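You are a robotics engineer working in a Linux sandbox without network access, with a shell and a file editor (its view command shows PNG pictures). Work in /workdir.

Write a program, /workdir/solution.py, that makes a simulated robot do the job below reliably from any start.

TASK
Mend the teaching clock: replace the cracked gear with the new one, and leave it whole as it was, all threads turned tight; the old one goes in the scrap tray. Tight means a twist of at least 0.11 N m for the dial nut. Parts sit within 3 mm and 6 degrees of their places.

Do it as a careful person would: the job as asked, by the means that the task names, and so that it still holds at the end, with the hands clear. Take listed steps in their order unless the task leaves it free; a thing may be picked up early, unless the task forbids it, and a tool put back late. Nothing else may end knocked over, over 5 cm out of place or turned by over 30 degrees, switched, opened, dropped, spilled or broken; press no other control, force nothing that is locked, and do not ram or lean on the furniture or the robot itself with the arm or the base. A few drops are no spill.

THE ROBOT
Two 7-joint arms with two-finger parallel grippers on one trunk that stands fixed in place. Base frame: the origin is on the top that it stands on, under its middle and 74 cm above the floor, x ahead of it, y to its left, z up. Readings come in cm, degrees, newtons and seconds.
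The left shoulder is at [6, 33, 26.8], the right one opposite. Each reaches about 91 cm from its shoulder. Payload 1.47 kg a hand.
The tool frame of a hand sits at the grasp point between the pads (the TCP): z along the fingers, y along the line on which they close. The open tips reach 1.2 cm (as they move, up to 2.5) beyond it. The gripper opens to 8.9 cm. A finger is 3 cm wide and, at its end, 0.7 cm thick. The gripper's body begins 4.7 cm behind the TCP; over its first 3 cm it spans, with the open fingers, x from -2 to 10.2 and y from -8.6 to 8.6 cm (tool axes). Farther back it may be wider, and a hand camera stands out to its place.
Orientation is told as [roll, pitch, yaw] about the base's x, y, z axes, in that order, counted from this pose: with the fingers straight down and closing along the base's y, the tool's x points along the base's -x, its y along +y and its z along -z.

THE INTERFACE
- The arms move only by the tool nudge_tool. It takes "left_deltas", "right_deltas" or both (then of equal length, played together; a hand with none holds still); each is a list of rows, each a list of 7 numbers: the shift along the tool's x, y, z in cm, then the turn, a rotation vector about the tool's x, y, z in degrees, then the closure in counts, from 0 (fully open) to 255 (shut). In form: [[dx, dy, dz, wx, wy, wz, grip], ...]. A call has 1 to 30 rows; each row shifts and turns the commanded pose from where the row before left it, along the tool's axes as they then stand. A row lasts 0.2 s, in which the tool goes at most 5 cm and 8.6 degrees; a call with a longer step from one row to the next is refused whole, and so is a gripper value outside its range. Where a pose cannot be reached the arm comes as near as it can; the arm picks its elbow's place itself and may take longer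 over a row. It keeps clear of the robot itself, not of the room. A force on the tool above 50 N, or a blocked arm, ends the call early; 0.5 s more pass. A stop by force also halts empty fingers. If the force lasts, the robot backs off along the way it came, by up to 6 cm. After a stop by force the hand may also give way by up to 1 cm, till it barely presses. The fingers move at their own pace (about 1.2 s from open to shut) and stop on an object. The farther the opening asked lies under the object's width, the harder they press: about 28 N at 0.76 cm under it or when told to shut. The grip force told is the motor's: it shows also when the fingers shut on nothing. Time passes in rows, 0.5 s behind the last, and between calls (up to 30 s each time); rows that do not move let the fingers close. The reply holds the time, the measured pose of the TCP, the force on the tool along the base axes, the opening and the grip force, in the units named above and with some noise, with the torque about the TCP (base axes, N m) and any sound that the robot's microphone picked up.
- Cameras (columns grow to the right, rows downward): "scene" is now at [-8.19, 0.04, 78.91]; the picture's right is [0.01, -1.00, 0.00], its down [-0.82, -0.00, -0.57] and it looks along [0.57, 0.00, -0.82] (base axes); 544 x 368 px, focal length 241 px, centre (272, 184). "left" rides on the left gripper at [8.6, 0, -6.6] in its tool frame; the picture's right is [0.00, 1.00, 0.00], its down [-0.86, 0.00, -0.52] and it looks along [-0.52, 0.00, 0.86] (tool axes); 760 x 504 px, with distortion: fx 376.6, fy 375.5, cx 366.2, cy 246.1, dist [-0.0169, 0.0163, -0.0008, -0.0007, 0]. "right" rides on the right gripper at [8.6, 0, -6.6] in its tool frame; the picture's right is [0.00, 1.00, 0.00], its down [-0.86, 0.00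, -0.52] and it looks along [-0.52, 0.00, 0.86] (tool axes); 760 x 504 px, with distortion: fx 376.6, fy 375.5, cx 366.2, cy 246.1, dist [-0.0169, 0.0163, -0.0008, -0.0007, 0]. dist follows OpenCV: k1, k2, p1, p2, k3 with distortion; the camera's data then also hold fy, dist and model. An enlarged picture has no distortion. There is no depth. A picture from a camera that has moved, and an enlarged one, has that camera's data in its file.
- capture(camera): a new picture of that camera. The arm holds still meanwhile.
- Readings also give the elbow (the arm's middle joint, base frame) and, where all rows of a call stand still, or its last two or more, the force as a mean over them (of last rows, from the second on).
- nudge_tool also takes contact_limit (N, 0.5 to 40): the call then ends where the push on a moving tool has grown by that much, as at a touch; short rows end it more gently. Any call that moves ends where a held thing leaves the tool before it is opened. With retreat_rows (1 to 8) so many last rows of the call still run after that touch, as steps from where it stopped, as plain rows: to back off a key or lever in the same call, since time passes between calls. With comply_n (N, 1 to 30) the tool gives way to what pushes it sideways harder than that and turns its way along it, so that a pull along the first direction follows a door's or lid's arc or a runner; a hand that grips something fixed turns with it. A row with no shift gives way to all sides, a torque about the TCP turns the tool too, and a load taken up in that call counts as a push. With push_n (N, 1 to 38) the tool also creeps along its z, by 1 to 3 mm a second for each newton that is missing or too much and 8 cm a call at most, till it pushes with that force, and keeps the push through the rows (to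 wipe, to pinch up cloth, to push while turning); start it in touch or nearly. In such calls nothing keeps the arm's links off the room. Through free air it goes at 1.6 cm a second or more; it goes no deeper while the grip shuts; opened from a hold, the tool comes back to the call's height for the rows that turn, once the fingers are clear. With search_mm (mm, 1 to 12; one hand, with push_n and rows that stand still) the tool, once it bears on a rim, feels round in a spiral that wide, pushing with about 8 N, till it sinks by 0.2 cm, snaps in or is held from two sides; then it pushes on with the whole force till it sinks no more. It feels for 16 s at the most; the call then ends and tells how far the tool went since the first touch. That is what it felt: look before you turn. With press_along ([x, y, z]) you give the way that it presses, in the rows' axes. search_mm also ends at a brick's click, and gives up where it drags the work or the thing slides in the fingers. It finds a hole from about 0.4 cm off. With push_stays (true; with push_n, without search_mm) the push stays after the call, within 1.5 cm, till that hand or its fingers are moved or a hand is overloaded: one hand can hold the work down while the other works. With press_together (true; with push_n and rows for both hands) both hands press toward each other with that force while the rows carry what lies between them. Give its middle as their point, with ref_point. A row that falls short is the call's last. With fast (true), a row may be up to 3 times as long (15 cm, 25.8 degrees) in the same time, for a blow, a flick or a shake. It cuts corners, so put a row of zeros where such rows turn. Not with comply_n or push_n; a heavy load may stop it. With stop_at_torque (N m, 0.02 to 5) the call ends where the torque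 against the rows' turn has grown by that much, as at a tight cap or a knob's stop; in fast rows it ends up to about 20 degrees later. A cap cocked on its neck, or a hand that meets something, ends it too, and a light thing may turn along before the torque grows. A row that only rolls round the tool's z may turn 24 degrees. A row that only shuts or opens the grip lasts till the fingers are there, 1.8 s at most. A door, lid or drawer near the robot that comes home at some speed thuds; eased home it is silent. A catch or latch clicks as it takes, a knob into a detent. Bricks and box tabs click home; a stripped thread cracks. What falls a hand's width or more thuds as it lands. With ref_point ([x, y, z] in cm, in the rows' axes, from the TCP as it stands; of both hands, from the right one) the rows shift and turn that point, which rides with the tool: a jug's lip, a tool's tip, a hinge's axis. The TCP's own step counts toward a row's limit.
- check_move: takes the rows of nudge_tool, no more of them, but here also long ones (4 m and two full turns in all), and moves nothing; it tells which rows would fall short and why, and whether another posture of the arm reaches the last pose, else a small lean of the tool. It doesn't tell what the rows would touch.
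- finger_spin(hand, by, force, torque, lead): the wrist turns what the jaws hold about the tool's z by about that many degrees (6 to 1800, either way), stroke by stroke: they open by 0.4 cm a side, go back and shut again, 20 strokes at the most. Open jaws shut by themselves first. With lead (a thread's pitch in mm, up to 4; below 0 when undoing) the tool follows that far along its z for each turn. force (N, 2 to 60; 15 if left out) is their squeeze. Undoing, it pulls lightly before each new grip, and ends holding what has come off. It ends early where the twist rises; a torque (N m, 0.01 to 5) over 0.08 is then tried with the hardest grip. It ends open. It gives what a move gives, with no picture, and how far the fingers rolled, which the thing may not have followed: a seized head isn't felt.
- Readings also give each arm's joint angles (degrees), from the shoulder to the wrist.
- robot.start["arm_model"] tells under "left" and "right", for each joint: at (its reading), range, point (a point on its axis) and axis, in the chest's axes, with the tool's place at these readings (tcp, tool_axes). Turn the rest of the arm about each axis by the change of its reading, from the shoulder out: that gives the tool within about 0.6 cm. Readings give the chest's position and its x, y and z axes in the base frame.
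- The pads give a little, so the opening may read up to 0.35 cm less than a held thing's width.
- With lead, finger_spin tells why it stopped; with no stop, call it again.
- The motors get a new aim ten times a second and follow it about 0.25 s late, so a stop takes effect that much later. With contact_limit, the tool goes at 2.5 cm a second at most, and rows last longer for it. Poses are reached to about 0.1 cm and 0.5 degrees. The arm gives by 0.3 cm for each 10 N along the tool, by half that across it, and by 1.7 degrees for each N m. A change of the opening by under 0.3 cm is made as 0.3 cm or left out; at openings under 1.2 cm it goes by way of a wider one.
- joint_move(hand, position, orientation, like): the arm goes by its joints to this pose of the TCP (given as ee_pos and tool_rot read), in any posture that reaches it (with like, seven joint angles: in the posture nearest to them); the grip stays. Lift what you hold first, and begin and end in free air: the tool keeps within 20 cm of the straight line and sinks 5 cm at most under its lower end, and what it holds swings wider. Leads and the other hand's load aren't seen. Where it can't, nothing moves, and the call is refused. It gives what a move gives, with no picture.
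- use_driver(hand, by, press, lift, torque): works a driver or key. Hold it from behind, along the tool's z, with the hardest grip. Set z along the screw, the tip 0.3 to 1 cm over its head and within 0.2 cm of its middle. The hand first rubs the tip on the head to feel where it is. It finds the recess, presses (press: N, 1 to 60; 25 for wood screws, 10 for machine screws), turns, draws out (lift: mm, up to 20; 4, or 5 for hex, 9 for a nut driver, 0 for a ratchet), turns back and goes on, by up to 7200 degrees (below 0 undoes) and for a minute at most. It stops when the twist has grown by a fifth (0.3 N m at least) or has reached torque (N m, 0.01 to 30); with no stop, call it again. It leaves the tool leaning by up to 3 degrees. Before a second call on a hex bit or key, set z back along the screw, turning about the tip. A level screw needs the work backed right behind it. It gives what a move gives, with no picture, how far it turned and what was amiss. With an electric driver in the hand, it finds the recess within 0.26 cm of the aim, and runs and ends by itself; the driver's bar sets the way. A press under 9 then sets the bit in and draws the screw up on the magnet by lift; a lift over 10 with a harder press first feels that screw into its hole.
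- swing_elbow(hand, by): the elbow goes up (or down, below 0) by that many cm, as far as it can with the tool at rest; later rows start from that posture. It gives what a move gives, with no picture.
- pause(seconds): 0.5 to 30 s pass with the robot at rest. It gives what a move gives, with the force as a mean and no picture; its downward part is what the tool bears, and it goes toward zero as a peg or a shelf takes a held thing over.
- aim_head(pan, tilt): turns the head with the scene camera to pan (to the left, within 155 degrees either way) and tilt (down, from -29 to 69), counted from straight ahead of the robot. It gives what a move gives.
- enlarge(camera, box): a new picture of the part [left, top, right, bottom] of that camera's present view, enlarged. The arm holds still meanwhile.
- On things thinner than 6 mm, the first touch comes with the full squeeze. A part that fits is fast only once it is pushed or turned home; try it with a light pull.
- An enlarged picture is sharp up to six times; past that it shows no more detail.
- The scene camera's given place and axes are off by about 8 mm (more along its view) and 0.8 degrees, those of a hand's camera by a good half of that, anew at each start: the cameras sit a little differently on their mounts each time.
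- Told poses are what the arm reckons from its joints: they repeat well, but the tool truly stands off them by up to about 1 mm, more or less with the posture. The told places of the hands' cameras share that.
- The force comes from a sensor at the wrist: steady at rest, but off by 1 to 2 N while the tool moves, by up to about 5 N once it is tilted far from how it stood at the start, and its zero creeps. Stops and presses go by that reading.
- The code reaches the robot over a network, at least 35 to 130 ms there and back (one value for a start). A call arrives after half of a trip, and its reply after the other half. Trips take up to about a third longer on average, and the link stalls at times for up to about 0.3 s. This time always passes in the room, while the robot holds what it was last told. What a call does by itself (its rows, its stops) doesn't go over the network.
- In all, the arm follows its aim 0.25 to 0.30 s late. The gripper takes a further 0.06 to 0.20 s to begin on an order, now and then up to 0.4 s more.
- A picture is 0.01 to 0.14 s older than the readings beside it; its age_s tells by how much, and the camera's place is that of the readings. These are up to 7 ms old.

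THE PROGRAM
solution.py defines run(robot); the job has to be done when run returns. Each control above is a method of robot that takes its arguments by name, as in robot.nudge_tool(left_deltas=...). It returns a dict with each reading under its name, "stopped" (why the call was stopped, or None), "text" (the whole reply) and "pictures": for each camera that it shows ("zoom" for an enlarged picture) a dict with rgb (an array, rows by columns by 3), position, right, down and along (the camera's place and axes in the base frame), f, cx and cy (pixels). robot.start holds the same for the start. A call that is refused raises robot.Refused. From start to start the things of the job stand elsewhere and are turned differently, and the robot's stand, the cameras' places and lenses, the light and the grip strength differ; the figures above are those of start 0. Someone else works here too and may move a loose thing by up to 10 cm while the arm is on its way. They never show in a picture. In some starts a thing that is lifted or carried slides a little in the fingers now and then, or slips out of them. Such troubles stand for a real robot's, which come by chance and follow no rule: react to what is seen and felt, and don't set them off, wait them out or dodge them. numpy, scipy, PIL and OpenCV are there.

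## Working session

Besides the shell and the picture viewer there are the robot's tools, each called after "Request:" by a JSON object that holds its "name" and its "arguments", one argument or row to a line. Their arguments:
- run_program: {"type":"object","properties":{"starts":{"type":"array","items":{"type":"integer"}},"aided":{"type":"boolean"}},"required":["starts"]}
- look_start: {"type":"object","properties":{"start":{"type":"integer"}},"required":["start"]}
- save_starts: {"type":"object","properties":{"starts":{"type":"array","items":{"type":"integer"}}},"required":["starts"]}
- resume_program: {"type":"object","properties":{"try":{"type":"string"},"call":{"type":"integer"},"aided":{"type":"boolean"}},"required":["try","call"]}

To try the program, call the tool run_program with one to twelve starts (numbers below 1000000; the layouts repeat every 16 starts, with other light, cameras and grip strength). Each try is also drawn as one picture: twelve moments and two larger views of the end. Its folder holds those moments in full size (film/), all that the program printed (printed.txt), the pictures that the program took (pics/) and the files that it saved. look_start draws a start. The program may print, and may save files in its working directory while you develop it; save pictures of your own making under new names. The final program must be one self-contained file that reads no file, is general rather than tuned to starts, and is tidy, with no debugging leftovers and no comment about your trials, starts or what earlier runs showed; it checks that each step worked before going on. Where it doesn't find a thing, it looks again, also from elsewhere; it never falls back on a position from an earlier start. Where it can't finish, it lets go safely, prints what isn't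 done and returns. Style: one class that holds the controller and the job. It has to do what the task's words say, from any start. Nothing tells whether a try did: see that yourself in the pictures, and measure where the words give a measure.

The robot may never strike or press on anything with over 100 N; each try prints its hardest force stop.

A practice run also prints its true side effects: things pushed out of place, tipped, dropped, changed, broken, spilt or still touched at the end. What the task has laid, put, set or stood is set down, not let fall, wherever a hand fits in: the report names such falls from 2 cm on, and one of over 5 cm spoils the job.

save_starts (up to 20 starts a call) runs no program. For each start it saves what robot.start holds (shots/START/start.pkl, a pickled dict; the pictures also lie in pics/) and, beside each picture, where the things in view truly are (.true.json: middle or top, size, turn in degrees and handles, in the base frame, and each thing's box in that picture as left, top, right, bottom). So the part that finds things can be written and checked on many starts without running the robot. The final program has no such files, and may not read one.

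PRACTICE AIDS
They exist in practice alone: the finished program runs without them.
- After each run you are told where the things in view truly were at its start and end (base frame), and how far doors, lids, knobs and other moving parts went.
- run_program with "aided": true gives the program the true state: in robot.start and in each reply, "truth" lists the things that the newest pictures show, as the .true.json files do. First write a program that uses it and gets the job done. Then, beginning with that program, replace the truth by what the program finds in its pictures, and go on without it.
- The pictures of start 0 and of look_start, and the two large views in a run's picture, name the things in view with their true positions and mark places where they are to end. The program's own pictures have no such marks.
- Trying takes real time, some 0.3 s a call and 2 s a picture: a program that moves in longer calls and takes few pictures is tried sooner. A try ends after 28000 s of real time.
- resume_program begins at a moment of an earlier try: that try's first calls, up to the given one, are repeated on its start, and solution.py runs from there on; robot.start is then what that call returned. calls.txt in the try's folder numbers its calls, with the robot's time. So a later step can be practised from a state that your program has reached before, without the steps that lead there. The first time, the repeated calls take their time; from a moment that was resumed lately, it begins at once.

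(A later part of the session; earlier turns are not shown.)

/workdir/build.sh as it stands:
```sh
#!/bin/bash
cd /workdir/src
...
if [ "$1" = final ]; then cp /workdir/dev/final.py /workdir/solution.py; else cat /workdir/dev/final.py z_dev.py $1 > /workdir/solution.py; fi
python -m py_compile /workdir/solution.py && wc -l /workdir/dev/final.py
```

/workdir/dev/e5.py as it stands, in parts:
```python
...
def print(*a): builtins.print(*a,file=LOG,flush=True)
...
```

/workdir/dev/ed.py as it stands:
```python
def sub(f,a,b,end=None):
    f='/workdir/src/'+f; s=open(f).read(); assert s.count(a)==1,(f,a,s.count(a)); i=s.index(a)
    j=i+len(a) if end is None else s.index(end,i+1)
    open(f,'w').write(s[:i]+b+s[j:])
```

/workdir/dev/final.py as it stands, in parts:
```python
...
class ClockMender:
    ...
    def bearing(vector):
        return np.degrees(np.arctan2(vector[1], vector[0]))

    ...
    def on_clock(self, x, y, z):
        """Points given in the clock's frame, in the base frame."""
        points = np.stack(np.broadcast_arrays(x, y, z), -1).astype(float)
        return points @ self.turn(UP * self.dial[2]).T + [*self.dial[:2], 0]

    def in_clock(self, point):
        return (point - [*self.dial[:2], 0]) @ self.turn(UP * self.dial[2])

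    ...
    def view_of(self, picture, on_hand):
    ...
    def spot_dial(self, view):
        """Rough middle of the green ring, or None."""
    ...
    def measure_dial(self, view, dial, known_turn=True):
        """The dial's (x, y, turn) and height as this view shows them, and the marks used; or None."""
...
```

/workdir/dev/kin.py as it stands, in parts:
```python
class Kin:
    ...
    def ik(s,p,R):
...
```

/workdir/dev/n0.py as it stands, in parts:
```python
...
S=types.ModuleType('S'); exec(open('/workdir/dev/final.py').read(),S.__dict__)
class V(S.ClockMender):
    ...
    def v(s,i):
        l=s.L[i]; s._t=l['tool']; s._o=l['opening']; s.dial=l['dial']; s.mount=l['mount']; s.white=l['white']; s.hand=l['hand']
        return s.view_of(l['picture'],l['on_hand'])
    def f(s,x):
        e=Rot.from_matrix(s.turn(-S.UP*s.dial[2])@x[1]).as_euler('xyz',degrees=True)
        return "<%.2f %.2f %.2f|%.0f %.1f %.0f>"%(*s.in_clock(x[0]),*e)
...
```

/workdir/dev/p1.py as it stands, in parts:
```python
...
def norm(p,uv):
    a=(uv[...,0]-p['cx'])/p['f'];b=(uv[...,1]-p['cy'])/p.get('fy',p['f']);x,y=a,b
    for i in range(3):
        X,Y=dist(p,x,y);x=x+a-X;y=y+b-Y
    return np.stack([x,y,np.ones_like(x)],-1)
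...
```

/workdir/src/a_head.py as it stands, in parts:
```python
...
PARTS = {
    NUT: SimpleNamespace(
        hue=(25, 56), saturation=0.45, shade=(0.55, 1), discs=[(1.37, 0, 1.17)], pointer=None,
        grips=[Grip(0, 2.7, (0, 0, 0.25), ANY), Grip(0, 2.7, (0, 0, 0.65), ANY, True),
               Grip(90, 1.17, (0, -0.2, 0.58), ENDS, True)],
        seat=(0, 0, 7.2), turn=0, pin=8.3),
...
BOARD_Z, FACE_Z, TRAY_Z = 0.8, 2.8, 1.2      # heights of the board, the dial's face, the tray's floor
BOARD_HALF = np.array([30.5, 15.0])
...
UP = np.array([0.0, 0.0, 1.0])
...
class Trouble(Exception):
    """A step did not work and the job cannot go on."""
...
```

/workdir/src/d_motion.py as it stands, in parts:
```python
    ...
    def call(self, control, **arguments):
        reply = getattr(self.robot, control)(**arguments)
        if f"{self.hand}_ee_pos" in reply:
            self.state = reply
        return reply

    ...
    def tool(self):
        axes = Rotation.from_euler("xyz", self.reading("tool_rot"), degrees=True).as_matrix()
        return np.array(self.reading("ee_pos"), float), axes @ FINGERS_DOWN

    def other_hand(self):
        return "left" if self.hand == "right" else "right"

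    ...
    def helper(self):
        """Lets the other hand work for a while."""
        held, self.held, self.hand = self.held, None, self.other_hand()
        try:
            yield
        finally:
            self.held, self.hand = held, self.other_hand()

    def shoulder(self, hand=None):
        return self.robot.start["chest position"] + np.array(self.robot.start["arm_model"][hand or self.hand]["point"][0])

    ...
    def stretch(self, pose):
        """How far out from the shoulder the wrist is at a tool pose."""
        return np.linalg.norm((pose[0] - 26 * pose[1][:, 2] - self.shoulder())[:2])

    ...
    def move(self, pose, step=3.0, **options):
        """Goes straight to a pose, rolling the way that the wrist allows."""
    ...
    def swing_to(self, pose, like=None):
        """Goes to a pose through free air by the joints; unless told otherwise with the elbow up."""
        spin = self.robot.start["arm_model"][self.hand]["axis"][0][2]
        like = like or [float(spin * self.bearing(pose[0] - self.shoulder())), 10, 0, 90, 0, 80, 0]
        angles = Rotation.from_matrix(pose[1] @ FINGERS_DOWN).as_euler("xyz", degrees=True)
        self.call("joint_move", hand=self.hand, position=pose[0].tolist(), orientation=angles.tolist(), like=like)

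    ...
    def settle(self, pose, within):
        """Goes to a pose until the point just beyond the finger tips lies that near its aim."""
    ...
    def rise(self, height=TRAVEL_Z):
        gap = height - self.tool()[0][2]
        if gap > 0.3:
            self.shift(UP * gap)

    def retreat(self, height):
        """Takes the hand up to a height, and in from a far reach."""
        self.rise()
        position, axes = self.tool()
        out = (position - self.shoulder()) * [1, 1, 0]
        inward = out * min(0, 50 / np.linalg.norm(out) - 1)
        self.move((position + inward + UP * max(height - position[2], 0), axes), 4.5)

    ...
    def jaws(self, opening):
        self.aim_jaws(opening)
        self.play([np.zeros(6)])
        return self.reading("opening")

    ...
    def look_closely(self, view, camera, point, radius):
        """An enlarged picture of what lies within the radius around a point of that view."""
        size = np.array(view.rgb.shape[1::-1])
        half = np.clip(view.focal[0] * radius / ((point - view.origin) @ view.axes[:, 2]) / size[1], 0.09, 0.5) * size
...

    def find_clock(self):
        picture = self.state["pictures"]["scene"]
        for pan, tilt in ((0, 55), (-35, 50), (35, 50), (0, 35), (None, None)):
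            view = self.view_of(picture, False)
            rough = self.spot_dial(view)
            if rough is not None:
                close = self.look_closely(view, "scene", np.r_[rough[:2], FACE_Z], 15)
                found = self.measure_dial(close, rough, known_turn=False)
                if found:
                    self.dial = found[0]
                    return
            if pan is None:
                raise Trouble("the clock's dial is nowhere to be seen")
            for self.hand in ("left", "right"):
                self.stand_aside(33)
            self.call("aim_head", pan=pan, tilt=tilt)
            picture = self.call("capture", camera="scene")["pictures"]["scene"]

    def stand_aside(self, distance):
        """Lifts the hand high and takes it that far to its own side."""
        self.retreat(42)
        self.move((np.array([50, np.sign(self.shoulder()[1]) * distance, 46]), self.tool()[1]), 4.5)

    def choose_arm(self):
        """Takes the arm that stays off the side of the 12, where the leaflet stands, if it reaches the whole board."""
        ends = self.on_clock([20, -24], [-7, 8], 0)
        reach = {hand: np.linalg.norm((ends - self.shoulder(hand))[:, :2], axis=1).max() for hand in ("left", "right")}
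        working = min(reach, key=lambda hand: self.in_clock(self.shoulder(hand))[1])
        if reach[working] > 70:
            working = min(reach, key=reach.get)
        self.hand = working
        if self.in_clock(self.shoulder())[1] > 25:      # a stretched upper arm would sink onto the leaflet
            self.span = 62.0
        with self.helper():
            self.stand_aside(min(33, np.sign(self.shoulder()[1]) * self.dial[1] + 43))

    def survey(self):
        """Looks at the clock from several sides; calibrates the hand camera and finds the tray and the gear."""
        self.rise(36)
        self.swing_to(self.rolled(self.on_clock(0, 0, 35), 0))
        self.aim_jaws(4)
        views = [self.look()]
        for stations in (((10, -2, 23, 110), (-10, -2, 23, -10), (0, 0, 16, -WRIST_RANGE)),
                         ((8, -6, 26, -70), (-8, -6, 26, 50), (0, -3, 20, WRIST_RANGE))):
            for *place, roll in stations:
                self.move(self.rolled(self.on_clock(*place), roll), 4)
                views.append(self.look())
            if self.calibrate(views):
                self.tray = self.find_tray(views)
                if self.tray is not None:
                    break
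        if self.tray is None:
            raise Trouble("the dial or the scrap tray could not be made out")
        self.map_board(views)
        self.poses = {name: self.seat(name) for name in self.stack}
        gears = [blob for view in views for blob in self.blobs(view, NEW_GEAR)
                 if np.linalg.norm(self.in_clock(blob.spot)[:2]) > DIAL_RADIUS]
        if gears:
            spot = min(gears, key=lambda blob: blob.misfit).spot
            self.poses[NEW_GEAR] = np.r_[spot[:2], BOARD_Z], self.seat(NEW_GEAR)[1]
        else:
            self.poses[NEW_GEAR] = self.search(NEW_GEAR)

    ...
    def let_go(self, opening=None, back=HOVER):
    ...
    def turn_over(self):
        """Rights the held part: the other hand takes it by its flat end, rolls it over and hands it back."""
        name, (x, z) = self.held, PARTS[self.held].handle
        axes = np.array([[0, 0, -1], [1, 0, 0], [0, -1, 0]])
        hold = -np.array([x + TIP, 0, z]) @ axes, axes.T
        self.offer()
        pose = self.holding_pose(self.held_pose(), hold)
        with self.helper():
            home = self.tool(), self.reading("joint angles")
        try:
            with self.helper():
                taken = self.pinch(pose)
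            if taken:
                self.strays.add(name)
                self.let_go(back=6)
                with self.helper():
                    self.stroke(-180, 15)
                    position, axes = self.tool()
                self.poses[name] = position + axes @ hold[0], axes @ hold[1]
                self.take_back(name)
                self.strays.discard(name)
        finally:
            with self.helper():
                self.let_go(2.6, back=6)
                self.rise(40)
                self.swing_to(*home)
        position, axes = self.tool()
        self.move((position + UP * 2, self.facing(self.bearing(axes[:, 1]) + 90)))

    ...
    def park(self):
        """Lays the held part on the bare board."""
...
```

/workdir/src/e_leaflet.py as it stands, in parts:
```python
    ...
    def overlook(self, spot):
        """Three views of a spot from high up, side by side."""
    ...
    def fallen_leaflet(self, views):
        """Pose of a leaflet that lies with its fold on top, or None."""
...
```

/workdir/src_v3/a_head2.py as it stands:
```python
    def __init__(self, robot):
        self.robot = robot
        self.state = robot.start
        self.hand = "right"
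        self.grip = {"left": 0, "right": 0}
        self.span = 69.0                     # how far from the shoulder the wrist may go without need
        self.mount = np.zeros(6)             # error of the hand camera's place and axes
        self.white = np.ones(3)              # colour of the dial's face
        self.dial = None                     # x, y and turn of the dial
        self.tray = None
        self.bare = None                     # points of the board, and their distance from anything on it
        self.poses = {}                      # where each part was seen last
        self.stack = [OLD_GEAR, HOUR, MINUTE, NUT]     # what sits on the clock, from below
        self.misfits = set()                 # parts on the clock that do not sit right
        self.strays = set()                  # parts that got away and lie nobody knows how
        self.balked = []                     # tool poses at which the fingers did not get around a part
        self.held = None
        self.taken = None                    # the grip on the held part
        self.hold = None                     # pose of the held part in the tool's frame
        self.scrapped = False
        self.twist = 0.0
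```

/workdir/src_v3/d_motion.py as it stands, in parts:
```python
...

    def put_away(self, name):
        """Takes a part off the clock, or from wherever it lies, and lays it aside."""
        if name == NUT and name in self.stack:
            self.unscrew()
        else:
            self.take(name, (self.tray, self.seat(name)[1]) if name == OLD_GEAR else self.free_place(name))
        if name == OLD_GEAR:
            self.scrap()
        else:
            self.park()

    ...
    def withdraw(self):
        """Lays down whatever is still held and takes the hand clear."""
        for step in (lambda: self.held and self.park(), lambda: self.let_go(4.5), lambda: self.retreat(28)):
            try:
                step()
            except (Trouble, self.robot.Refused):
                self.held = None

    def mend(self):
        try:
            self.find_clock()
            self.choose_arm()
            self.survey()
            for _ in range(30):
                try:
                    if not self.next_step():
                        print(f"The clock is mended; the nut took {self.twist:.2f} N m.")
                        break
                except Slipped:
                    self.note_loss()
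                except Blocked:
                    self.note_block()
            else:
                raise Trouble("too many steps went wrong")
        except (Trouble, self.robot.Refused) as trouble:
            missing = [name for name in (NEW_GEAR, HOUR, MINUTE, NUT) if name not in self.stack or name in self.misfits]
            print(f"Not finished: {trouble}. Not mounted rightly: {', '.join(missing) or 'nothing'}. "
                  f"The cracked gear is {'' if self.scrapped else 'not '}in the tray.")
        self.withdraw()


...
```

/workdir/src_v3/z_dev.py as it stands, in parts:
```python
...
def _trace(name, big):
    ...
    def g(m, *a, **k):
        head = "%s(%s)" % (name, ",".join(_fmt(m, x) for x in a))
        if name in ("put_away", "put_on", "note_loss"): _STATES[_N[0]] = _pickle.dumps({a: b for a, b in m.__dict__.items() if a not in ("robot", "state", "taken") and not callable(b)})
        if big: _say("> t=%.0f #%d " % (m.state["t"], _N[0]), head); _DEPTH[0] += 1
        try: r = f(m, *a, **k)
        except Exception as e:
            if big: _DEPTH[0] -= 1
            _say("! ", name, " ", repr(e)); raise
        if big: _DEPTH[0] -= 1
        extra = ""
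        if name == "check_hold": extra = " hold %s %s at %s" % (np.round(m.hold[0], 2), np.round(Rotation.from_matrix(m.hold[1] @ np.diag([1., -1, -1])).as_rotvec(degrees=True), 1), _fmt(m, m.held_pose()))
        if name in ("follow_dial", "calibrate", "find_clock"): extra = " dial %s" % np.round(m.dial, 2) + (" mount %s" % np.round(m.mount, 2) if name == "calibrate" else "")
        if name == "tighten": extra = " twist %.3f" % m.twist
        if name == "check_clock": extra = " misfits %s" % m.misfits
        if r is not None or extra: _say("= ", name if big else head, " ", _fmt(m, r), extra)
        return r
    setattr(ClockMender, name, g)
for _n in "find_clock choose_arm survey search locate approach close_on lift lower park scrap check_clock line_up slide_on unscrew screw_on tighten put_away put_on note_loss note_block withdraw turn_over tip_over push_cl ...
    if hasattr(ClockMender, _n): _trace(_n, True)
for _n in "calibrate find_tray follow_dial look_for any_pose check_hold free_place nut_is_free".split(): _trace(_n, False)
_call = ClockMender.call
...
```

```bash
cd /workdir/src; cat >> e_leaflet.py <<'EOF'
    def panel_points(self, leaflet):
        along, down = np.meshgrid(np.linspace(-0.5, 0.5, 13) * LEAF_LENGTH, np.linspace(-0.5, 0.5, 9) * PANEL)
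        return leaflet[0] + np.c_[along.ravel(), down.ravel()] @ leaflet[1][:, :2].T

    def off_board(self, points):
        """How far the points keep from the board."""
        return (abs(self.in_clock(points)[:, :2]) - BOARD_HALF).max(1).min()

    def leaflet_grips(self, leaflet):
        """Tool poses within reach with the fingers around a short edge of the panel, the handiest first."""
        middle, (along, slope, under) = leaflet[0], leaflet[1].T
        grips = []
        for inward, (angle, camera, depth) in product((along, -along), ((5, -1, 2.2), (40, 1, 1.5))):
            sine, cosine = np.sin(np.radians(angle)), np.cos(np.radians(angle))
            x, z = camera * (slope * cosine - inward * sine), inward * cosine + slope * sine
            position = middle - inward * (LEAF_LENGTH / 2 - depth) - slope * 5.5 + under * 0.2
            grips.append((position, np.c_[x, np.cross(z, x), z]))
        return sorted((grip for grip in grips if 25 < self.stretch(grip) < 66), key=lambda grip: abs(self.stretch(grip) - 45))

    def grip_leaflet(self, leaflet):
        """Takes the leaflet by a short edge; tells whether the hand has it."""
        for position, axes in self.leaflet_grips(leaflet):
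            before = position - axes[:, 2] * 7
            try:
                self.swing_to((before + UP * 16, axes))
            except self.robot.Refused:
                continue
            self.jaws(4)
            if not self.move((before, axes), 1, contact_limit=6):
                self.settle((before, axes), 0.3)
                self.move((position, axes), 0.4, contact_limit=5)
                if np.linalg.norm(self.tool()[0] - position) < 1 and 0.12 < self.jaws(0) < 0.9:
                    self.leaflet_way = [self.tool()]
                    return True
                self.let_go(4, back=7)
            self.stand_aside(40)
        return False

    def carry_leaflet(self, pose):
        met = self.move(pose, 1, contact_limit=10)
        self.leaflet_way.append(self.tool())
        if met or np.linalg.norm(self.tool()[0] - pose[0]) > 3:
            raise Trouble("the fallen leaflet could not be carried aside")

    def holding_place(self, leaflet):
        """A tool pose that keeps the leaflet off the board and the arms, and not far out toward the walls."""
        (position, axes), shoulder = self.leaflet_way[0], self.shoulder()
        panel, wrist = self.panel_points(leaflet) - position, position - 26 * axes[:, 2]
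        other_arm = np.linspace(self.shoulder(self.other_hand()), self.on_clock(0, 0, 0), 6)
        choices = []
        for swing, radius, twist in product(range(-120, 121, 10), range(30, 60, 4), range(-60, 61, 10)):
            turn = self.turn(UP * (swing + twist))
            place = shoulder + radius * self.turn(UP * (self.bearing(wrist - shoulder) + swing))[:, 0]
            place = np.r_[(place + turn @ (position - wrist))[:2], position[2] + 13]
            points = np.r_[place + panel @ turn.T, [place + turn @ (wrist - position)]]
            gaps = np.linalg.norm(points[:, None, :2] - np.r_[[shoulder, (0, 0, 0)], other_arm][:, :2], axis=2).min(0)
            lack = max(11 - self.off_board(points), 18 - gaps[:2].min(), 28 - gaps[2:].min(), 0)
            far = np.linalg.norm(points[:, :2] - self.dial[:2], axis=1).max()
            choices.append((10 * lack + far + 0.15 * abs(twist) + 0.1 * abs(swing), lack, (place, turn @ axes)))
        _, lack, pose = min(choices, key=lambda choice: choice[0])
        if lack > 3:
            raise Trouble("there is no room to hold the fallen leaflet")
        return pose

    def clear_leaflet(self):
        """If the leaflet lies over the board, one hand lifts it off and holds it aside while the other works."""
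        leaflet = self.fallen_leaflet(self.overlook(np.array([48.0, 0, 0]) if self.dial is None else self.on_clock(0, 0, 0)))
        if leaflet is None or self.dial is not None and self.off_board(self.panel_points(leaflet)) > 0:
            return
        self.stand_aside(40)
        for self.hand in (self.hand, self.other_hand()):
            with self.helper():
                if not self.grip_leaflet(leaflet):
                    continue
                position, axes = self.tool()
                self.carry_leaflet((position + UP * 13, axes))
                if self.dial is None:
                    self.carry_leaflet((position + UP * 30, axes))
                    if not self.find_clock():
                        return
                self.carry_leaflet(self.holding_place(leaflet))
            return self.choose_arm()
        raise Trouble("the leaflet lies over the clock and cannot be gripped")

    def return_leaflet(self):
        """Lays a leaflet that is held aside back as it lay."""
        if not self.leaflet_way:
            return
        self.stand_aside(40)
        with self.helper():
            (position, axes), *way = self.leaflet_way
            for pose in reversed(way):
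                self.move(pose, 1, contact_limit=10)
            self.move((position + UP * 1.5, axes), 0.5, contact_limit=4)
            self.move((position, axes), 0.15, contact_limit=3)
            self.let_go(4, back=7)
            self.leaflet_way = []
            self.rise(32)

EOF
cat > /tmp/e2.py <<'EOF'
from ed import sub
sub('a_head2.py','''        self.scrapped = False
''','''        self.leaflet_way = []                # tool poses by which the other hand has carried a fallen leaflet aside
        self.scrapped = False
''')
sub('d_motion.py','''    def find_clock(self):
''','''    def see_dial(self, picture):
        """Notes where the dial lies if the head's picture shows it."""
        view = self.view_of(picture, False)
        rough = self.spot_dial(view)
        if rough is not None:
            close = self.look_closely(view, "scene", np.r_[rough[:2], FACE_Z], 15)
            self.dial = (self.measure_dial(close, rough, known_turn=False) or [None])[0]
        return self.dial is not None

    def find_clock(self):
        """Looks around for the dial with the head; tells whether it was found."""
        for pan, tilt in ((0, 55), (-35, 50), (35, 50), (0, 35)):
            self.call("aim_head", pan=pan, tilt=tilt)
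            if self.see_dial(self.call("capture", camera="scene")["pictures"]["scene"]):
                return True
        return False

''',end='    def stand_aside')
sub('d_motion.py','''        working = min(reach, key=lambda hand: self.in_clock(self.shoulder(hand))[1])
''','''        if not self.leaflet_way:
            self.hand = min(reach, key=lambda hand: self.in_clock(self.shoulder(hand))[1])
            if reach[self.hand] > 70:
                self.hand = min(reach, key=reach.get)
            with self.helper():
                self.stand_aside(min(33, np.sign(self.shoulder()[1]) * self.dial[1] + 43))
        if reach[self.hand] > 80:
            raise Trouble("the board is out of reach")
        if self.in_clock(self.shoulder())[1] > 25:      # a stretched upper arm would sink onto the leaflet
            self.span = 62.0

''',end='    def survey')
sub('f_job.py','''            self.find_clock()
            self.choose_arm()
            self.survey()
''','''            self.get_ready()
''')
sub('f_job.py','''    def put_away(self, name):''','''    def get_ready(self):
        """Finds the clock, frees it if it is covered, and chooses the arm that works on it."""
        if not self.see_dial(self.state["pictures"]["scene"]):
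            for self.hand in ("left", "right"):
                self.stand_aside(33)
            self.find_clock()
        if self.dial is not None:
            self.choose_arm()
        self.clear_leaflet()
        if self.dial is None:
            raise Trouble("the clock's dial is nowhere to be seen")
        self.survey()

    def put_away(self, name):''')
sub('f_job.py','''        for step in (lambda: self.held and self.park(), lambda: self.let_go(4.5), lambda: self.retreat(28)):
''','''        for step in (lambda: self.held and self.park(), lambda: self.let_go(4.5), lambda: self.retreat(28),
                     self.return_leaflet):
''')
sub('d_motion.py','''        name, (x, z) = self.held, PARTS[self.held].handle
''','''        name, (x, z) = self.held, PARTS[self.held].handle
        if self.leaflet_way:
            raise Trouble(f"no hand is free to turn the {name} over")
''')
sub('z_dev.py','"find_clock choose_arm','"clear_leaflet grip_leaflet carry_leaflet return_leaflet find_clock choose_arm')
sub('z_dev.py','"calibrate find_tray','"fallen_leaflet holding_place calibrate find_tray')
sub('z_dev.py','''in ("follow_dial", "calibrate", "find_clock")''','''in ("follow_dial", "calibrate")''')
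EOF
cat ../dev/ed.py; PYTHONPATH=../dev python /tmp/e2.py; cd ..; ./build.sh; sed -n '/def see_dial/,/def survey/p' src/d_motion.py
cd dev; cat > n41.py <<'EOF'
from n0 import *
exec(open('kin.py').read())
for run,k,dial in (('026_start9',2,(54.3,2.6,46)),('026_start11',5,(46,-5.5,40))):
    m=V(run); P=m.fallen_leaflet([m.v(k+i) for i in range(3)]); m.dial=np.array(dial,float)
    for m.hand in ('left','right'):
        K=Kin(m.robot.start['arm_model'][m.hand],np.array(m.robot.start['chest position']))
        for g in m.leaflet_grips(P):
            m.leaflet_way=[g]; t0=time.time()
            try: h=m.holding_place(P)
            except S.Trouble as e: print(e); h=g
            R=h[1]@g[1].T; pts=m.in_clock((m.panel_points(P)-g[0])@R.T+h[0])
            print(run,m.hand,m.f(g),'%.0f'%m.stretch(g),K.ik(*g),'\n   rest',m.f(h),'%.0f'%m.stretch(h),K.ik(*h),pts[[0,12,-1,-13],:2].round().tolist(),'%.1fs'%(time.time()-t0))
EOF
OMP_NUM_THREADS=1 python n41.py
```

```text
def sub(f,a,b,end=None):
    f='/workdir/src/'+f; s=open(f).read(); assert s.count(a)==1,(f,a,s.count(a)); i=s.index(a)
    j=i+len(a) if end is None else s.index(end,i+1)
    open(f,'w').write(s[:i]+b+s[j:])
1683 /workdir/dev/final.py
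    def see_dial(self, picture):
        """Notes where the dial lies if the head's picture shows it."""
        view = self.view_of(picture, False)
        rough = self.spot_dial(view)
        if rough is not None:
            close = self.look_closely(view, "scene", np.r_[rough[:2], FACE_Z], 15)
            self.dial = (self.measure_dial(close, rough, known_turn=False) or [None])[0]
        return self.dial is not None

    def find_clock(self):
        """Looks around for the dial with the head; tells whether it was found."""
        for pan, tilt in ((0, 55), (-35, 50), (35, 50), (0, 35)):
            self.call("aim_head", pan=pan, tilt=tilt)
            if self.see_dial(self.call("capture", camera="scene")["pictures"]["scene"]):
                return True
        return False

    def stand_aside(self, distance):
        """Lifts the hand high and takes it that far to its own side."""
        self.retreat(42)
        self.move((np.array([50, np.sign(self.shoulder()[1]) * distance, 46]), self.tool()[1]), 4.5)

    def choose_arm(self):
        """Takes the arm that stays off the side of the 12, where the leaflet stands, if it reaches the whole board."""
        ends = self.on_clock([20, -24], [-7, 8], 0)
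        reach = {hand: np.linalg.norm((ends - self.shoulder(hand))[:, :2], axis=1).max() for hand in ("left", "right")}
        if not self.leaflet_way:
            self.hand = min(reach, key=lambda hand: self.in_clock(self.shoulder(hand))[1])
            if reach[self.hand] > 70:
                self.hand = min(reach, key=reach.get)
            with self.helper():
                self.stand_aside(min(33, np.sign(self.shoulder()[1]) * self.dial[1] + 43))
        if reach[self.hand] > 80:
            raise Trouble("the board is out of reach")
        if self.in_clock(self.shoulder())[1] > 25:      # a stretched upper arm would sink onto the leaflet
            self.span = 62.0

    def survey(self):
026_start9 left <12.24 7.98 15.09|96 -30.9 43> 30 (array([ 33.149,  44.014,   0.   , 137.762,  35.18 , -86.258,  60.027]), np.float64(4.052674944172049e-05)) 
   rest <46.31 27.10 28.09|96 -30.9 83> 42 (array([ -3.609,  32.241,   0.   , 117.129,  44.789, -61.645,  37.871]), np.float64(8.169585081337588e-05)) [[44.0, 35.0], [86.0, 35.0], [86.0, 10.0], [44.0, 10.0]] 0.4s
026_start9 left <11.71 8.42 15.12|-113 21.6 -175> 30 (array([   6.276,   26.617,    0.   ,  148.721,  -24.372,  -64.124, -111.273]), np.float64(0.0008465244477030938)) 
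   rest <46.63 10.59 28.12|-113 21.6 -145> 50 (array([-16.184,  31.042,   0.   , 103.149, -35.525, -26.159, -86.718]), np.float64(0.00026897668846131767)) [[47.0, 19.0], [88.0, 12.0], [83.0, -13.0], [42.0, -6.0]] 0.4s
026_start9 right <12.24 7.98 15.09|96 -30.9 43> 55 (array([  64.649,   75.138,    0.   ,   56.956,   74.735,  -66.306, -104.953]), np.float64(0.006351298471866658)) 
   rest <-25.93 -34.93 28.09|96 -30.9 33> 30 (array([ -7.155,  16.687,   0.   , 146.779,   0.759, -68.272, -59.213]), np.float64(3.74474396794218e-05)) [[-21.0, -28.0], [6.0, -60.0], [-14.0, -76.0], [-41.0, -44.0]] 0.4s
026_start11 right <-23.95 -9.09 14.72|110 25.5 139> 30 (array([-36.336,  -1.979,   0.   , 156.05 ,  58.485,  85.265,  86.124]), np.float64(4.19552208069327e-05)) 
   rest <-14.51 -43.63 27.72|110 25.5 119> 58 (array([-37.953,  27.177,   0.   ,  94.482,  70.602,  87.86 , 120.481]), np.float64(0.00010025358695963067)) [[23.0, -61.0], [-18.0, -51.0], [-11.0, -26.0], [29.0, -37.0]] 0.4s
```

```bash
cd /workdir; ls; ls src dev | head -120; wc -l src/*.py; cat build.sh
```

```text
__pycache__
build.sh
dev
pics
runs
shots
solution.py
src
src_v1
src_v2
src_v3
start0
dev:
cal.pkl
cal.py
e1.py
e2.py
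e3.py
e4.py
e5.py
ed.py
final.py
kin.py
lg.sh
lib0.py
mk_state.py
mont.py
n0.py
n1.py
n2.py
n20.py
n21.py
n22.py
n23.py
n24.py
n25.py
n30.py
n31.py
n40.py
n41.py
p1.py
p1b.py
p2.py
q1.py
res.py
short.py
sm.sh
state_0.pkl
state_2.pkl
state_8.pkl
sv.py
t0.py
t1.py
t2.py
t3.py
t4.py
u.py
v1.py
v2.py
v3.py
v4.py
v5.py
x1.py
x9.py
xdrop.py
xleaf.py
xplace.py

src:
a_head.py
a_head2.py
b_vision.py
c_find.py
d_motion.py
e_leaflet.py
f_job.py
z_dev.py
   86 src/a_head.py
   23 src/a_head2.py
  354 src/b_vision.py
  122 src/c_find.py
  822 src/d_motion.py
  166 src/e_leaflet.py
  110 src/f_job.py
   63 src/z_dev.py
 1746 total
#!/bin/bash
cd /workdir/src
cat a_head.py a_head2.py b_vision.py c_find.py d_motion.py e_leaflet.py f_job.py > /workdir/dev/final.py
if [ "$1" = final ]; then cp /workdir/dev/final.py /workdir/solution.py; else cat /workdir/dev/final.py z_dev.py $1 > /workdir/solution.py; fi
python -m py_compile /workdir/solution.py && wc -l /workdir/dev/final.py
```

```bash
cd /workdir; cat src/a_head.py src/a_head2.py; cat src/e_leaflet.py src/f_job.py
```

```text
"""Mends the teaching clock: swaps the cracked gear for the new one and rebuilds the dial.

Lengths are in cm, angles in degrees. A pose is a pair (position, rotation matrix) in the base
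frame. The clock's frame has x toward the 3 and y toward the 12. A part's frame lies in the middle
of its underside, with z along its bore and x along its pointer.
"""
from collections import namedtuple
from contextlib import contextmanager
from functools import cache
from itertools import combinations, product
from types import SimpleNamespace

import cv2
import numpy as np
from scipy.optimize import least_squares
from scipy.spatial.transform import Rotation

NUT, MINUTE, HOUR, OLD_GEAR, NEW_GEAR = "dial nut", "minute hand", "hour hand", "cracked gear", "new gear"

# A way to take a part that lies rolled so far about its x: the width between the fingers, the spot
# between their tips and the headings open to the hand. A makeshift grip only serves to move it aside.
Grip = namedtuple("Grip", "roll width spot headings makeshift", defaults=[False])
ANY, ALONG, ENDS = range(0, 360, 15), (0, 180, -15, 15, 165, 195), (0, 180)

# hue, saturation, shade: its colour.  discs: (radius, bottom, top).
# pointer: (half width, neck, barb, tip, bottom, top).  grips: the one for mounting comes first.
# handle: (x, z) of the other hand's finger tips when that takes it by its flat end.
# seat, turn: its place on the clock.  pin: height of the top of the pin that it slides over.
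GEAR = dict(discs=[(3.24, 0.05, 0.45), (0.95, 0, 2.1)], pointer=None,
            grips=[Grip(0, 1.6, (0, 0, 0.8), ANY), Grip(180, 6.4, (0, 0, 1.05), ANY)],
            handle=(1.8, 0.25), seat=(0, -4.2, 2.8), turn=0, pin=4.4)
PARTS = {
    NUT: SimpleNamespace(
        hue=(25, 56), saturation=0.45, shade=(0.55, 1), discs=[(1.37, 0, 1.17)], pointer=None,
        grips=[Grip(0, 2.7, (0, 0, 0.25), ANY), Grip(0, 2.7, (0, 0, 0.65), ANY, True),
               Grip(90, 1.17, (0, -0.2, 0.58), ENDS, True)],
        seat=(0, 0, 7.2), turn=0, pin=8.3),
    MINUTE: SimpleNamespace(
        hue=(205, 250), saturation=0.33, shade=(0.4, 1), discs=[(1.08, 0, 1.07)],
        pointer=(0.3, 7.58, 0.61, 9.18, 0.12, 0.44),
        grips=[Grip(0, 2.2, (0, 0, 0.25), ALONG), Grip(180, 2.2, (0, 0, 0.8), ALONG),
               Grip(0, 2.2, (0, 0, 0.56), ANY, True),
               *[Grip(roll, width, (x, y, z), ENDS, True) for x in (3, 4.4, 5.8) for roll, width, y, z in (
                   (0, 0.6, 0, 0.12), (180, 0.6, 0, 0.48), (90, 0.32, -0.35, 0.28), (-90, 0.32, 0.35, 0.28))]],
        handle=(6.2, 0.28), seat=(0, 0, 5.98), turn=90, pin=8.3),
    HOUR: SimpleNamespace(
        hue=(338, 374), saturation=0.33, shade=(0.4, 1), discs=[(3.44, 0.03, 0.47), (1.1, 0, 2.1)],
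        pointer=(0.45, 4.6, 0.82, 6.21, 1.27, 1.57),
        grips=[Grip(0, 2.2, (0, 0, 0.75), ALONG), Grip(180, 6.8, (0, 0, 1.05), ALONG),
               Grip(0, 1.6, (5.2, 0, 1.0), ENDS, True), Grip(180, 1.6, (5.2, 0, 1.6), ENDS, True)],
        handle=(3.9, 1.42), seat=(0, 0, 3.82), turn=0, pin=8.3),
    OLD_GEAR: SimpleNamespace(hue=(40, 64), saturation=0.27, shade=(0.3, 0.58), **GEAR),
    NEW_GEAR: SimpleNamespace(hue=(38, 62), saturation=0.42, shade=(0.58, 1), **GEAR),
}

BOARD_Z, FACE_Z, TRAY_Z = 0.8, 2.8, 1.2      # heights of the board, the dial's face, the tray's floor
BOARD_HALF = np.array([30.5, 15.0])
FACE_RADIUS, DIAL_RADIUS, TRAY_HALF = 10.79, 11.6, 5.5
LEAF_LENGTH, PANEL, FOOT, FOLD = 42, 29.7, 19.3, 60     # the leaflet: a printed panel and a foot at that angle
PITCH = 0.125                                # of the nut's thread
TIGHT, TIGHTEN_TO = 0.11, 0.19               # N m

LYING = [0.6, 0.6, 0.04, 2, 2, 6]            # how far a part that lies at rest may be off its known pose
SEATED = [0.04, 0.04, 0.4, 1.5, 1.5, 8]      # and one that sits on its pin

TIP = 2.55                                   # the nearly shut finger tips reach this far beyond the TCP
HOVER = 2.8                                  # the hand looks at a part from so far above its grasp
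TRAVEL_Z = 13.2                              # TCP height at which a held part clears the arbor
WRIST_RANGE = 145                            # roll either way from "camera away from the shoulder"
UP = np.array([0.0, 0.0, 1.0])
FINGERS_DOWN = np.diag([-1.0, 1.0, -1.0])    # the tool's axes at roll, pitch and yaw zero


class Trouble(Exception):
    """A step did not work and the job cannot go on."""


class Slipped(Trouble):
    """The part is no longer held well; it has to be found and taken anew."""


class Blocked(Trouble):
    """The arm met something where it expected free air."""


class ClockMender:
    def __init__(self, robot):
        self.robot = robot
        self.state = robot.start
        self.hand = "right"
        self.grip = {"left": 0, "right": 0}
        self.span = 69.0                     # how far from the shoulder the wrist may go without need
        self.mount = np.zeros(6)             # error of the hand camera's place and axes
        self.white = np.ones(3)              # colour of the dial's face
        self.dial = None                     # x, y and turn of the dial
        self.tray = None
        self.bare = None                     # points of the board, and their distance from anything on it
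        self.poses = {}                      # where each part was seen last
        self.stack = [OLD_GEAR, HOUR, MINUTE, NUT]     # what sits on the clock, from below
        self.misfits = set()                 # parts on the clock that do not sit right
        self.strays = set()                  # parts that got away and lie nobody knows how
        self.balked = []                     # tool poses at which the fingers did not get around a part
        self.held = None
        self.taken = None                    # the grip on the held part
        self.hold = None                     # pose of the held part in the tool's frame
        self.leaflet_way = []                # tool poses by which the other hand has carried a fallen leaflet aside
        self.scrapped = False
        self.twist = 0.0

    # ------------------------------------------------------------------ a leaflet that has fallen over the clock

    def overlook(self, spot):
        """Three views of a spot from high up, side by side."""
        out = (spot - self.shoulder()) * [1, 1, 0]
        lean = np.clip(np.linalg.norm(out) - 23, 0, 50)
        axes = self.facing(self.bearing(out)) @ self.turn([0, lean, 0])
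        position = (self.shoulder() + self.unit(out) * 30 + 26 * axes[:, 2]) * [1, 1, 0] + UP * 42
        self.rise(36)
        self.swing_to((position - 9 * axes[:, 1], axes))
        self.aim_jaws(8.8)
        views = []
        for side in (-9, 0, 9):
            self.move((position + side * axes[:, 1], axes))
            views.append(self.look())
        return views

    def shared_points(self, views):
        """Where the features lie that two of the views have in common."""
        sift, points = cv2.SIFT_create(contrastThreshold=0.015), []
        features = [sift.detectAndCompute(view.rgb.astype(np.uint8), (~view.hidden).astype(np.uint8)) for view in views]
        for a, b in combinations([i for i, (keys, _) in enumerate(features) if len(keys) > 1], 2):
            for best, second in cv2.BFMatcher().knnMatch(features[a][1], features[b][1], 2):
                if best.distance < 0.75 * second.distance:
                    pixels = np.array([features[a][0][best.queryIdx].pt, features[b][0][best.trainIdx].pt])
                    point = self.crossing((views[a], views[b]), pixels)
                    if np.linalg.norm(self.project(views[a], point) - pixels[0]) < 1.5:
                        points.append(point)
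        return np.reshape(points, (-1, 3))

    def main_plane(self, points):
        """The points that lie in the best filled plane, and its upward normal."""
        a, b, c = points[np.random.default_rng(0).integers(len(points), size=(3, 300))]
        normals = self.unit(np.cross(b - a, c - a))
        near = (abs(points @ normals.T - (a * normals).sum(1)) < 0.4) & (np.linalg.norm(normals, axis=1) > 0.5)
        points = points[near[:, near.sum(0).argmax()]]
        normal = np.linalg.eigh(np.cov(points.T))[1][:, 0] if len(points) > 3 else UP
        return points, normal * np.sign(normal[2])

    def fallen_leaflet(self, views):
        """Pose of a leaflet that lies with its fold on top, or None."""
        points = self.shared_points(views)
        points = points[(points[:, 2] > 7) & (points[:, 2] < 27)]
        if len(points) < 40:
            return None
        points, normal = self.main_plane(points)
        if len(points) < 40 or not 15 < self.tilt(normal) < 50:
            return None
        across, down = self.board_grid(0.25, (45, 40))
        level, half, best = self.unit(np.cross(UP, normal)), np.array([LEAF_LENGTH, PANEL]) / 2, (0, None, None)
        margin = (abs(np.stack(self.board_grid(0.25, half + 1), -1)) - half).max(-1)
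        inside, outside = abs(margin + 0.4) < 0.3, abs(margin - 0.4) < 0.3
        for skew in range(-16, 17):
            along = self.turn(normal * skew) @ level
            slope = np.cross(along, normal)
            grid = points.mean(0) + across[..., None] * along + down[..., None] * slope
            colours, shown = map(np.array, zip(*[self.sample(view, grid) for view in views]))
            light = np.where(shown, colours.min(-1), np.inf).min(0)
            paper = np.percentile(light[np.isfinite(light) & (np.hypot(across, down) < 9)], 80)
            light = np.where(np.isfinite(light), np.clip(light / paper, 0.4, 0.9), 0.65).astype(np.float32)
            score = cv2.filter2D(light, -1, inside / inside.sum() - outside / outside.sum())
            score[np.hypot(across, down) > 16] = 0
            if score.max() > best[0]:
                best = score.max(), grid.reshape(-1, 3)[score.argmax()], np.c_[along, slope, -normal]
        score, middle, axes = best
        return (middle, axes) if score > 0.1 else None

    def panel_points(self, leaflet):
        along, down = np.meshgrid(np.linspace(-0.5, 0.5, 13) * LEAF_LENGTH, np.linspace(-0.5, 0.5, 9) * PANEL)
        return leaflet[0] + np.c_[along.ravel(), down.ravel()] @ leaflet[1][:, :2].T

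    def off_board(self, points):
        """How far the points keep from the board."""
        return (abs(self.in_clock(points)[:, :2]) - BOARD_HALF).max(1).min()

    def leaflet_grips(self, leaflet):
        """Tool poses within reach with the fingers around a short edge of the panel, the handiest first."""
        middle, (along, slope, under) = leaflet[0], leaflet[1].T
        grips = []
        for inward, (angle, camera, depth) in product((along, -along), ((5, -1, 2.2), (40, 1, 1.5))):
            sine, cosine = np.sin(np.radians(angle)), np.cos(np.radians(angle))
            x, z = camera * (slope * cosine - inward * sine), inward * cosine + slope * sine
            position = middle - inward * (LEAF_LENGTH / 2 - depth) - slope * 5.5 + under * 0.2
            grips.append((position, np.c_[x, np.cross(z, x), z]))
        return sorted((grip for grip in grips if 25 < self.stretch(grip) < 66), key=lambda grip: abs(self.stretch(grip) - 45))

    def grip_leaflet(self, leaflet):
        """Takes the leaflet by a short edge; tells whether the hand has it."""
        for position, axes in self.leaflet_grips(leaflet):
            before = position - axes[:, 2] * 7
            try:
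                self.swing_to((before + UP * 16, axes))
            except self.robot.Refused:
                continue
            self.jaws(4)
            if not self.move((before, axes), 1, contact_limit=6):
                self.settle((before, axes), 0.3)
                self.move((position, axes), 0.4, contact_limit=5)
                if np.linalg.norm(self.tool()[0] - position) < 1 and 0.12 < self.jaws(0) < 0.9:
                    self.leaflet_way = [self.tool()]
                    return True
                self.let_go(4, back=7)
            self.stand_aside(40)
        return False

    def carry_leaflet(self, pose):
        met = self.move(pose, 1, contact_limit=10)
        self.leaflet_way.append(self.tool())
        if met or np.linalg.norm(self.tool()[0] - pose[0]) > 3:
            raise Trouble("the fallen leaflet could not be carried aside")

    def holding_place(self, leaflet):
        """A tool pose that keeps the leaflet off the board and the arms, and not far out toward the walls."""
        (position, axes), shoulder = self.leaflet_way[0], self.shoulder()
        panel, wrist = self.panel_points(leaflet) - position, position - 26 * axes[:, 2]
        other_arm = np.linspace(self.shoulder(self.other_hand()), self.on_clock(0, 0, 0), 6)
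        choices = []
        for swing, radius, twist in product(range(-120, 121, 10), range(30, 60, 4), range(-60, 61, 10)):
            turn = self.turn(UP * (swing + twist))
            place = shoulder + radius * self.turn(UP * (self.bearing(wrist - shoulder) + swing))[:, 0]
            place = np.r_[(place + turn @ (position - wrist))[:2], position[2] + 13]
            points = np.r_[place + panel @ turn.T, [place + turn @ (wrist - position)]]
            gaps = np.linalg.norm(points[:, None, :2] - np.r_[[shoulder, (0, 0, 0)], other_arm][:, :2], axis=2).min(0)
            lack = max(11 - self.off_board(points), 18 - gaps[:2].min(), 28 - gaps[2:].min(), 0)
            far = np.linalg.norm(points[:, :2] - self.dial[:2], axis=1).max()
            choices.append((10 * lack + far + 0.15 * abs(twist) + 0.1 * abs(swing), lack, (place, turn @ axes)))
        _, lack, pose = min(choices, key=lambda choice: choice[0])
        if lack > 3:
            raise Trouble("there is no room to hold the fallen leaflet")
        return pose

    def clear_leaflet(self):
        """If the leaflet lies over the board, one hand lifts it off and holds it aside while the other works."""
        leaflet = self.fallen_leaflet(self.overlook(np.array([48.0, 0, 0]) if self.dial is None else self.on_clock(0, 0, 0)))
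        if leaflet is None or self.dial is not None and self.off_board(self.panel_points(leaflet)) > 0:
            return
        self.stand_aside(40)
        for self.hand in (self.hand, self.other_hand()):
            with self.helper():
                if not self.grip_leaflet(leaflet):
                    continue
                position, axes = self.tool()
                self.carry_leaflet((position + UP * 13, axes))
                if self.dial is None:
                    self.carry_leaflet((position + UP * 30, axes))
                    if not self.find_clock():
                        return
                self.carry_leaflet(self.holding_place(leaflet))
            return self.choose_arm()
        raise Trouble("the leaflet lies over the clock and cannot be gripped")

    def return_leaflet(self):
        """Lays a leaflet that is held aside back as it lay."""
        if not self.leaflet_way:
            return
        self.stand_aside(40)
        with self.helper():
            (position, axes), *way = self.leaflet_way
            for pose in reversed(way):
                self.move(pose, 1, contact_limit=10)
            self.move((position + UP * 1.5, axes), 0.5, contact_limit=4)
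            self.move((position, axes), 0.15, contact_limit=3)
            self.let_go(4, back=7)
            self.leaflet_way = []
            self.rise(32)

    # ------------------------------------------------------------------ the job

    def get_ready(self):
        """Finds the clock, frees it if it is covered, and chooses the arm that works on it."""
        if not self.see_dial(self.state["pictures"]["scene"]):
            for self.hand in ("left", "right"):
                self.stand_aside(33)
            self.find_clock()
        if self.dial is not None:
            self.choose_arm()
        self.clear_leaflet()
        if self.dial is None:
            raise Trouble("the clock's dial is nowhere to be seen")
        self.survey()

    def put_away(self, name):
        """Takes a part off the clock, or from wherever it lies, and lays it aside."""
        if name == NUT and name in self.stack:
            self.unscrew()
        else:
            self.take(name, (self.tray, self.seat(name)[1]) if name == OLD_GEAR else self.free_place(name))
        if name == OLD_GEAR:
            self.scrap()
        else:
            self.park()

    def put_on(self, name):
        """Takes a part and mounts it; a part that will not go on as it is held is laid down again."""
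        self.take(name, self.seat(name))
        if not (self.screw_on() if name == NUT else self.slide_on(name)):
            self.shift(UP * max(TRAVEL_Z - self.tool()[0][2], 0.1), 0.4, contact_limit=10)
            return self.park()
        if name not in self.stack:
            self.stack.append(name)
        self.poses[name] = self.seat(name)
        self.let_go()
        self.check_clock()
        self.true_up(name)
        if name == NUT and self.twist < TIGHT + 0.02:
            self.misfits.add(NUT)

    def next_step(self):
        """Does what the clock needs next; tells whether there was anything to do."""
        goal = [NEW_GEAR, HOUR, MINUTE, NUT]
        sound = self.stack == goal[:len(self.stack)] and not self.misfits
        wanted = goal[len(self.stack)] if sound and len(self.stack) < len(goal) else None
        on_dial = {name for name, pose in self.poses.items() if np.hypot(*self.in_clock(pose[0])[:2]) < DIAL_RADIUS}
        in_the_way = sorted((self.strays | on_dial) - {wanted} - set(self.stack))
        if self.held:
            self.park()
        elif in_the_way:
            self.put_away(in_the_way[0])
        elif not sound:
            self.put_away(self.stack[-1])
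        elif not self.scrapped:
            self.put_away(OLD_GEAR)
        elif wanted:
            self.put_on(wanted)
        else:
            return False
        return True

    def note_loss(self):
        """Opens the empty fingers and marks the part that got away."""
        name, self.held = self.held, None
        if name:
            self.poses[name] = self.tool()[0], self.poses[name][1]
            self.strays.add(name)
            self.misfits.discard(name)
            self.stack = [other for other in self.stack if other != name]
        self.jaws(max(4.0, self.reading("opening") + 1.3))

    def note_block(self):
        """Backs out; after a block at a far reach the wrist keeps closer to the shoulder."""
        if self.stretch(self.tool()) > 58:
            self.span = min(self.span, self.stretch(self.tool()) - 4)
        self.retreat(TRAVEL_Z)

    def withdraw(self):
        """Lays down whatever is still held and takes the hand clear."""
        for step in (lambda: self.held and self.park(), lambda: self.let_go(4.5), lambda: self.retreat(28),
                     self.return_leaflet):
            try:
                step()
            except (Trouble, self.robot.Refused):
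                self.held = None

    def mend(self):
        try:
            self.get_ready()
            for _ in range(30):
                try:
                    if not self.next_step():
                        print(f"The clock is mended; the nut took {self.twist:.2f} N m.")
                        break
                except Slipped:
                    self.note_loss()
                except Blocked:
                    self.note_block()
            else:
                raise Trouble("too many steps went wrong")
        except (Trouble, self.robot.Refused) as trouble:
            missing = [name for name in (NEW_GEAR, HOUR, MINUTE, NUT) if name not in self.stack or name in self.misfits]
            print(f"Not finished: {trouble}. Not mounted rightly: {', '.join(missing) or 'nothing'}. "
                  f"The cracked gear is {'' if self.scrapped else 'not '}in the tray.")
        self.withdraw()


def run(robot):
    ClockMender(robot).mend()
```

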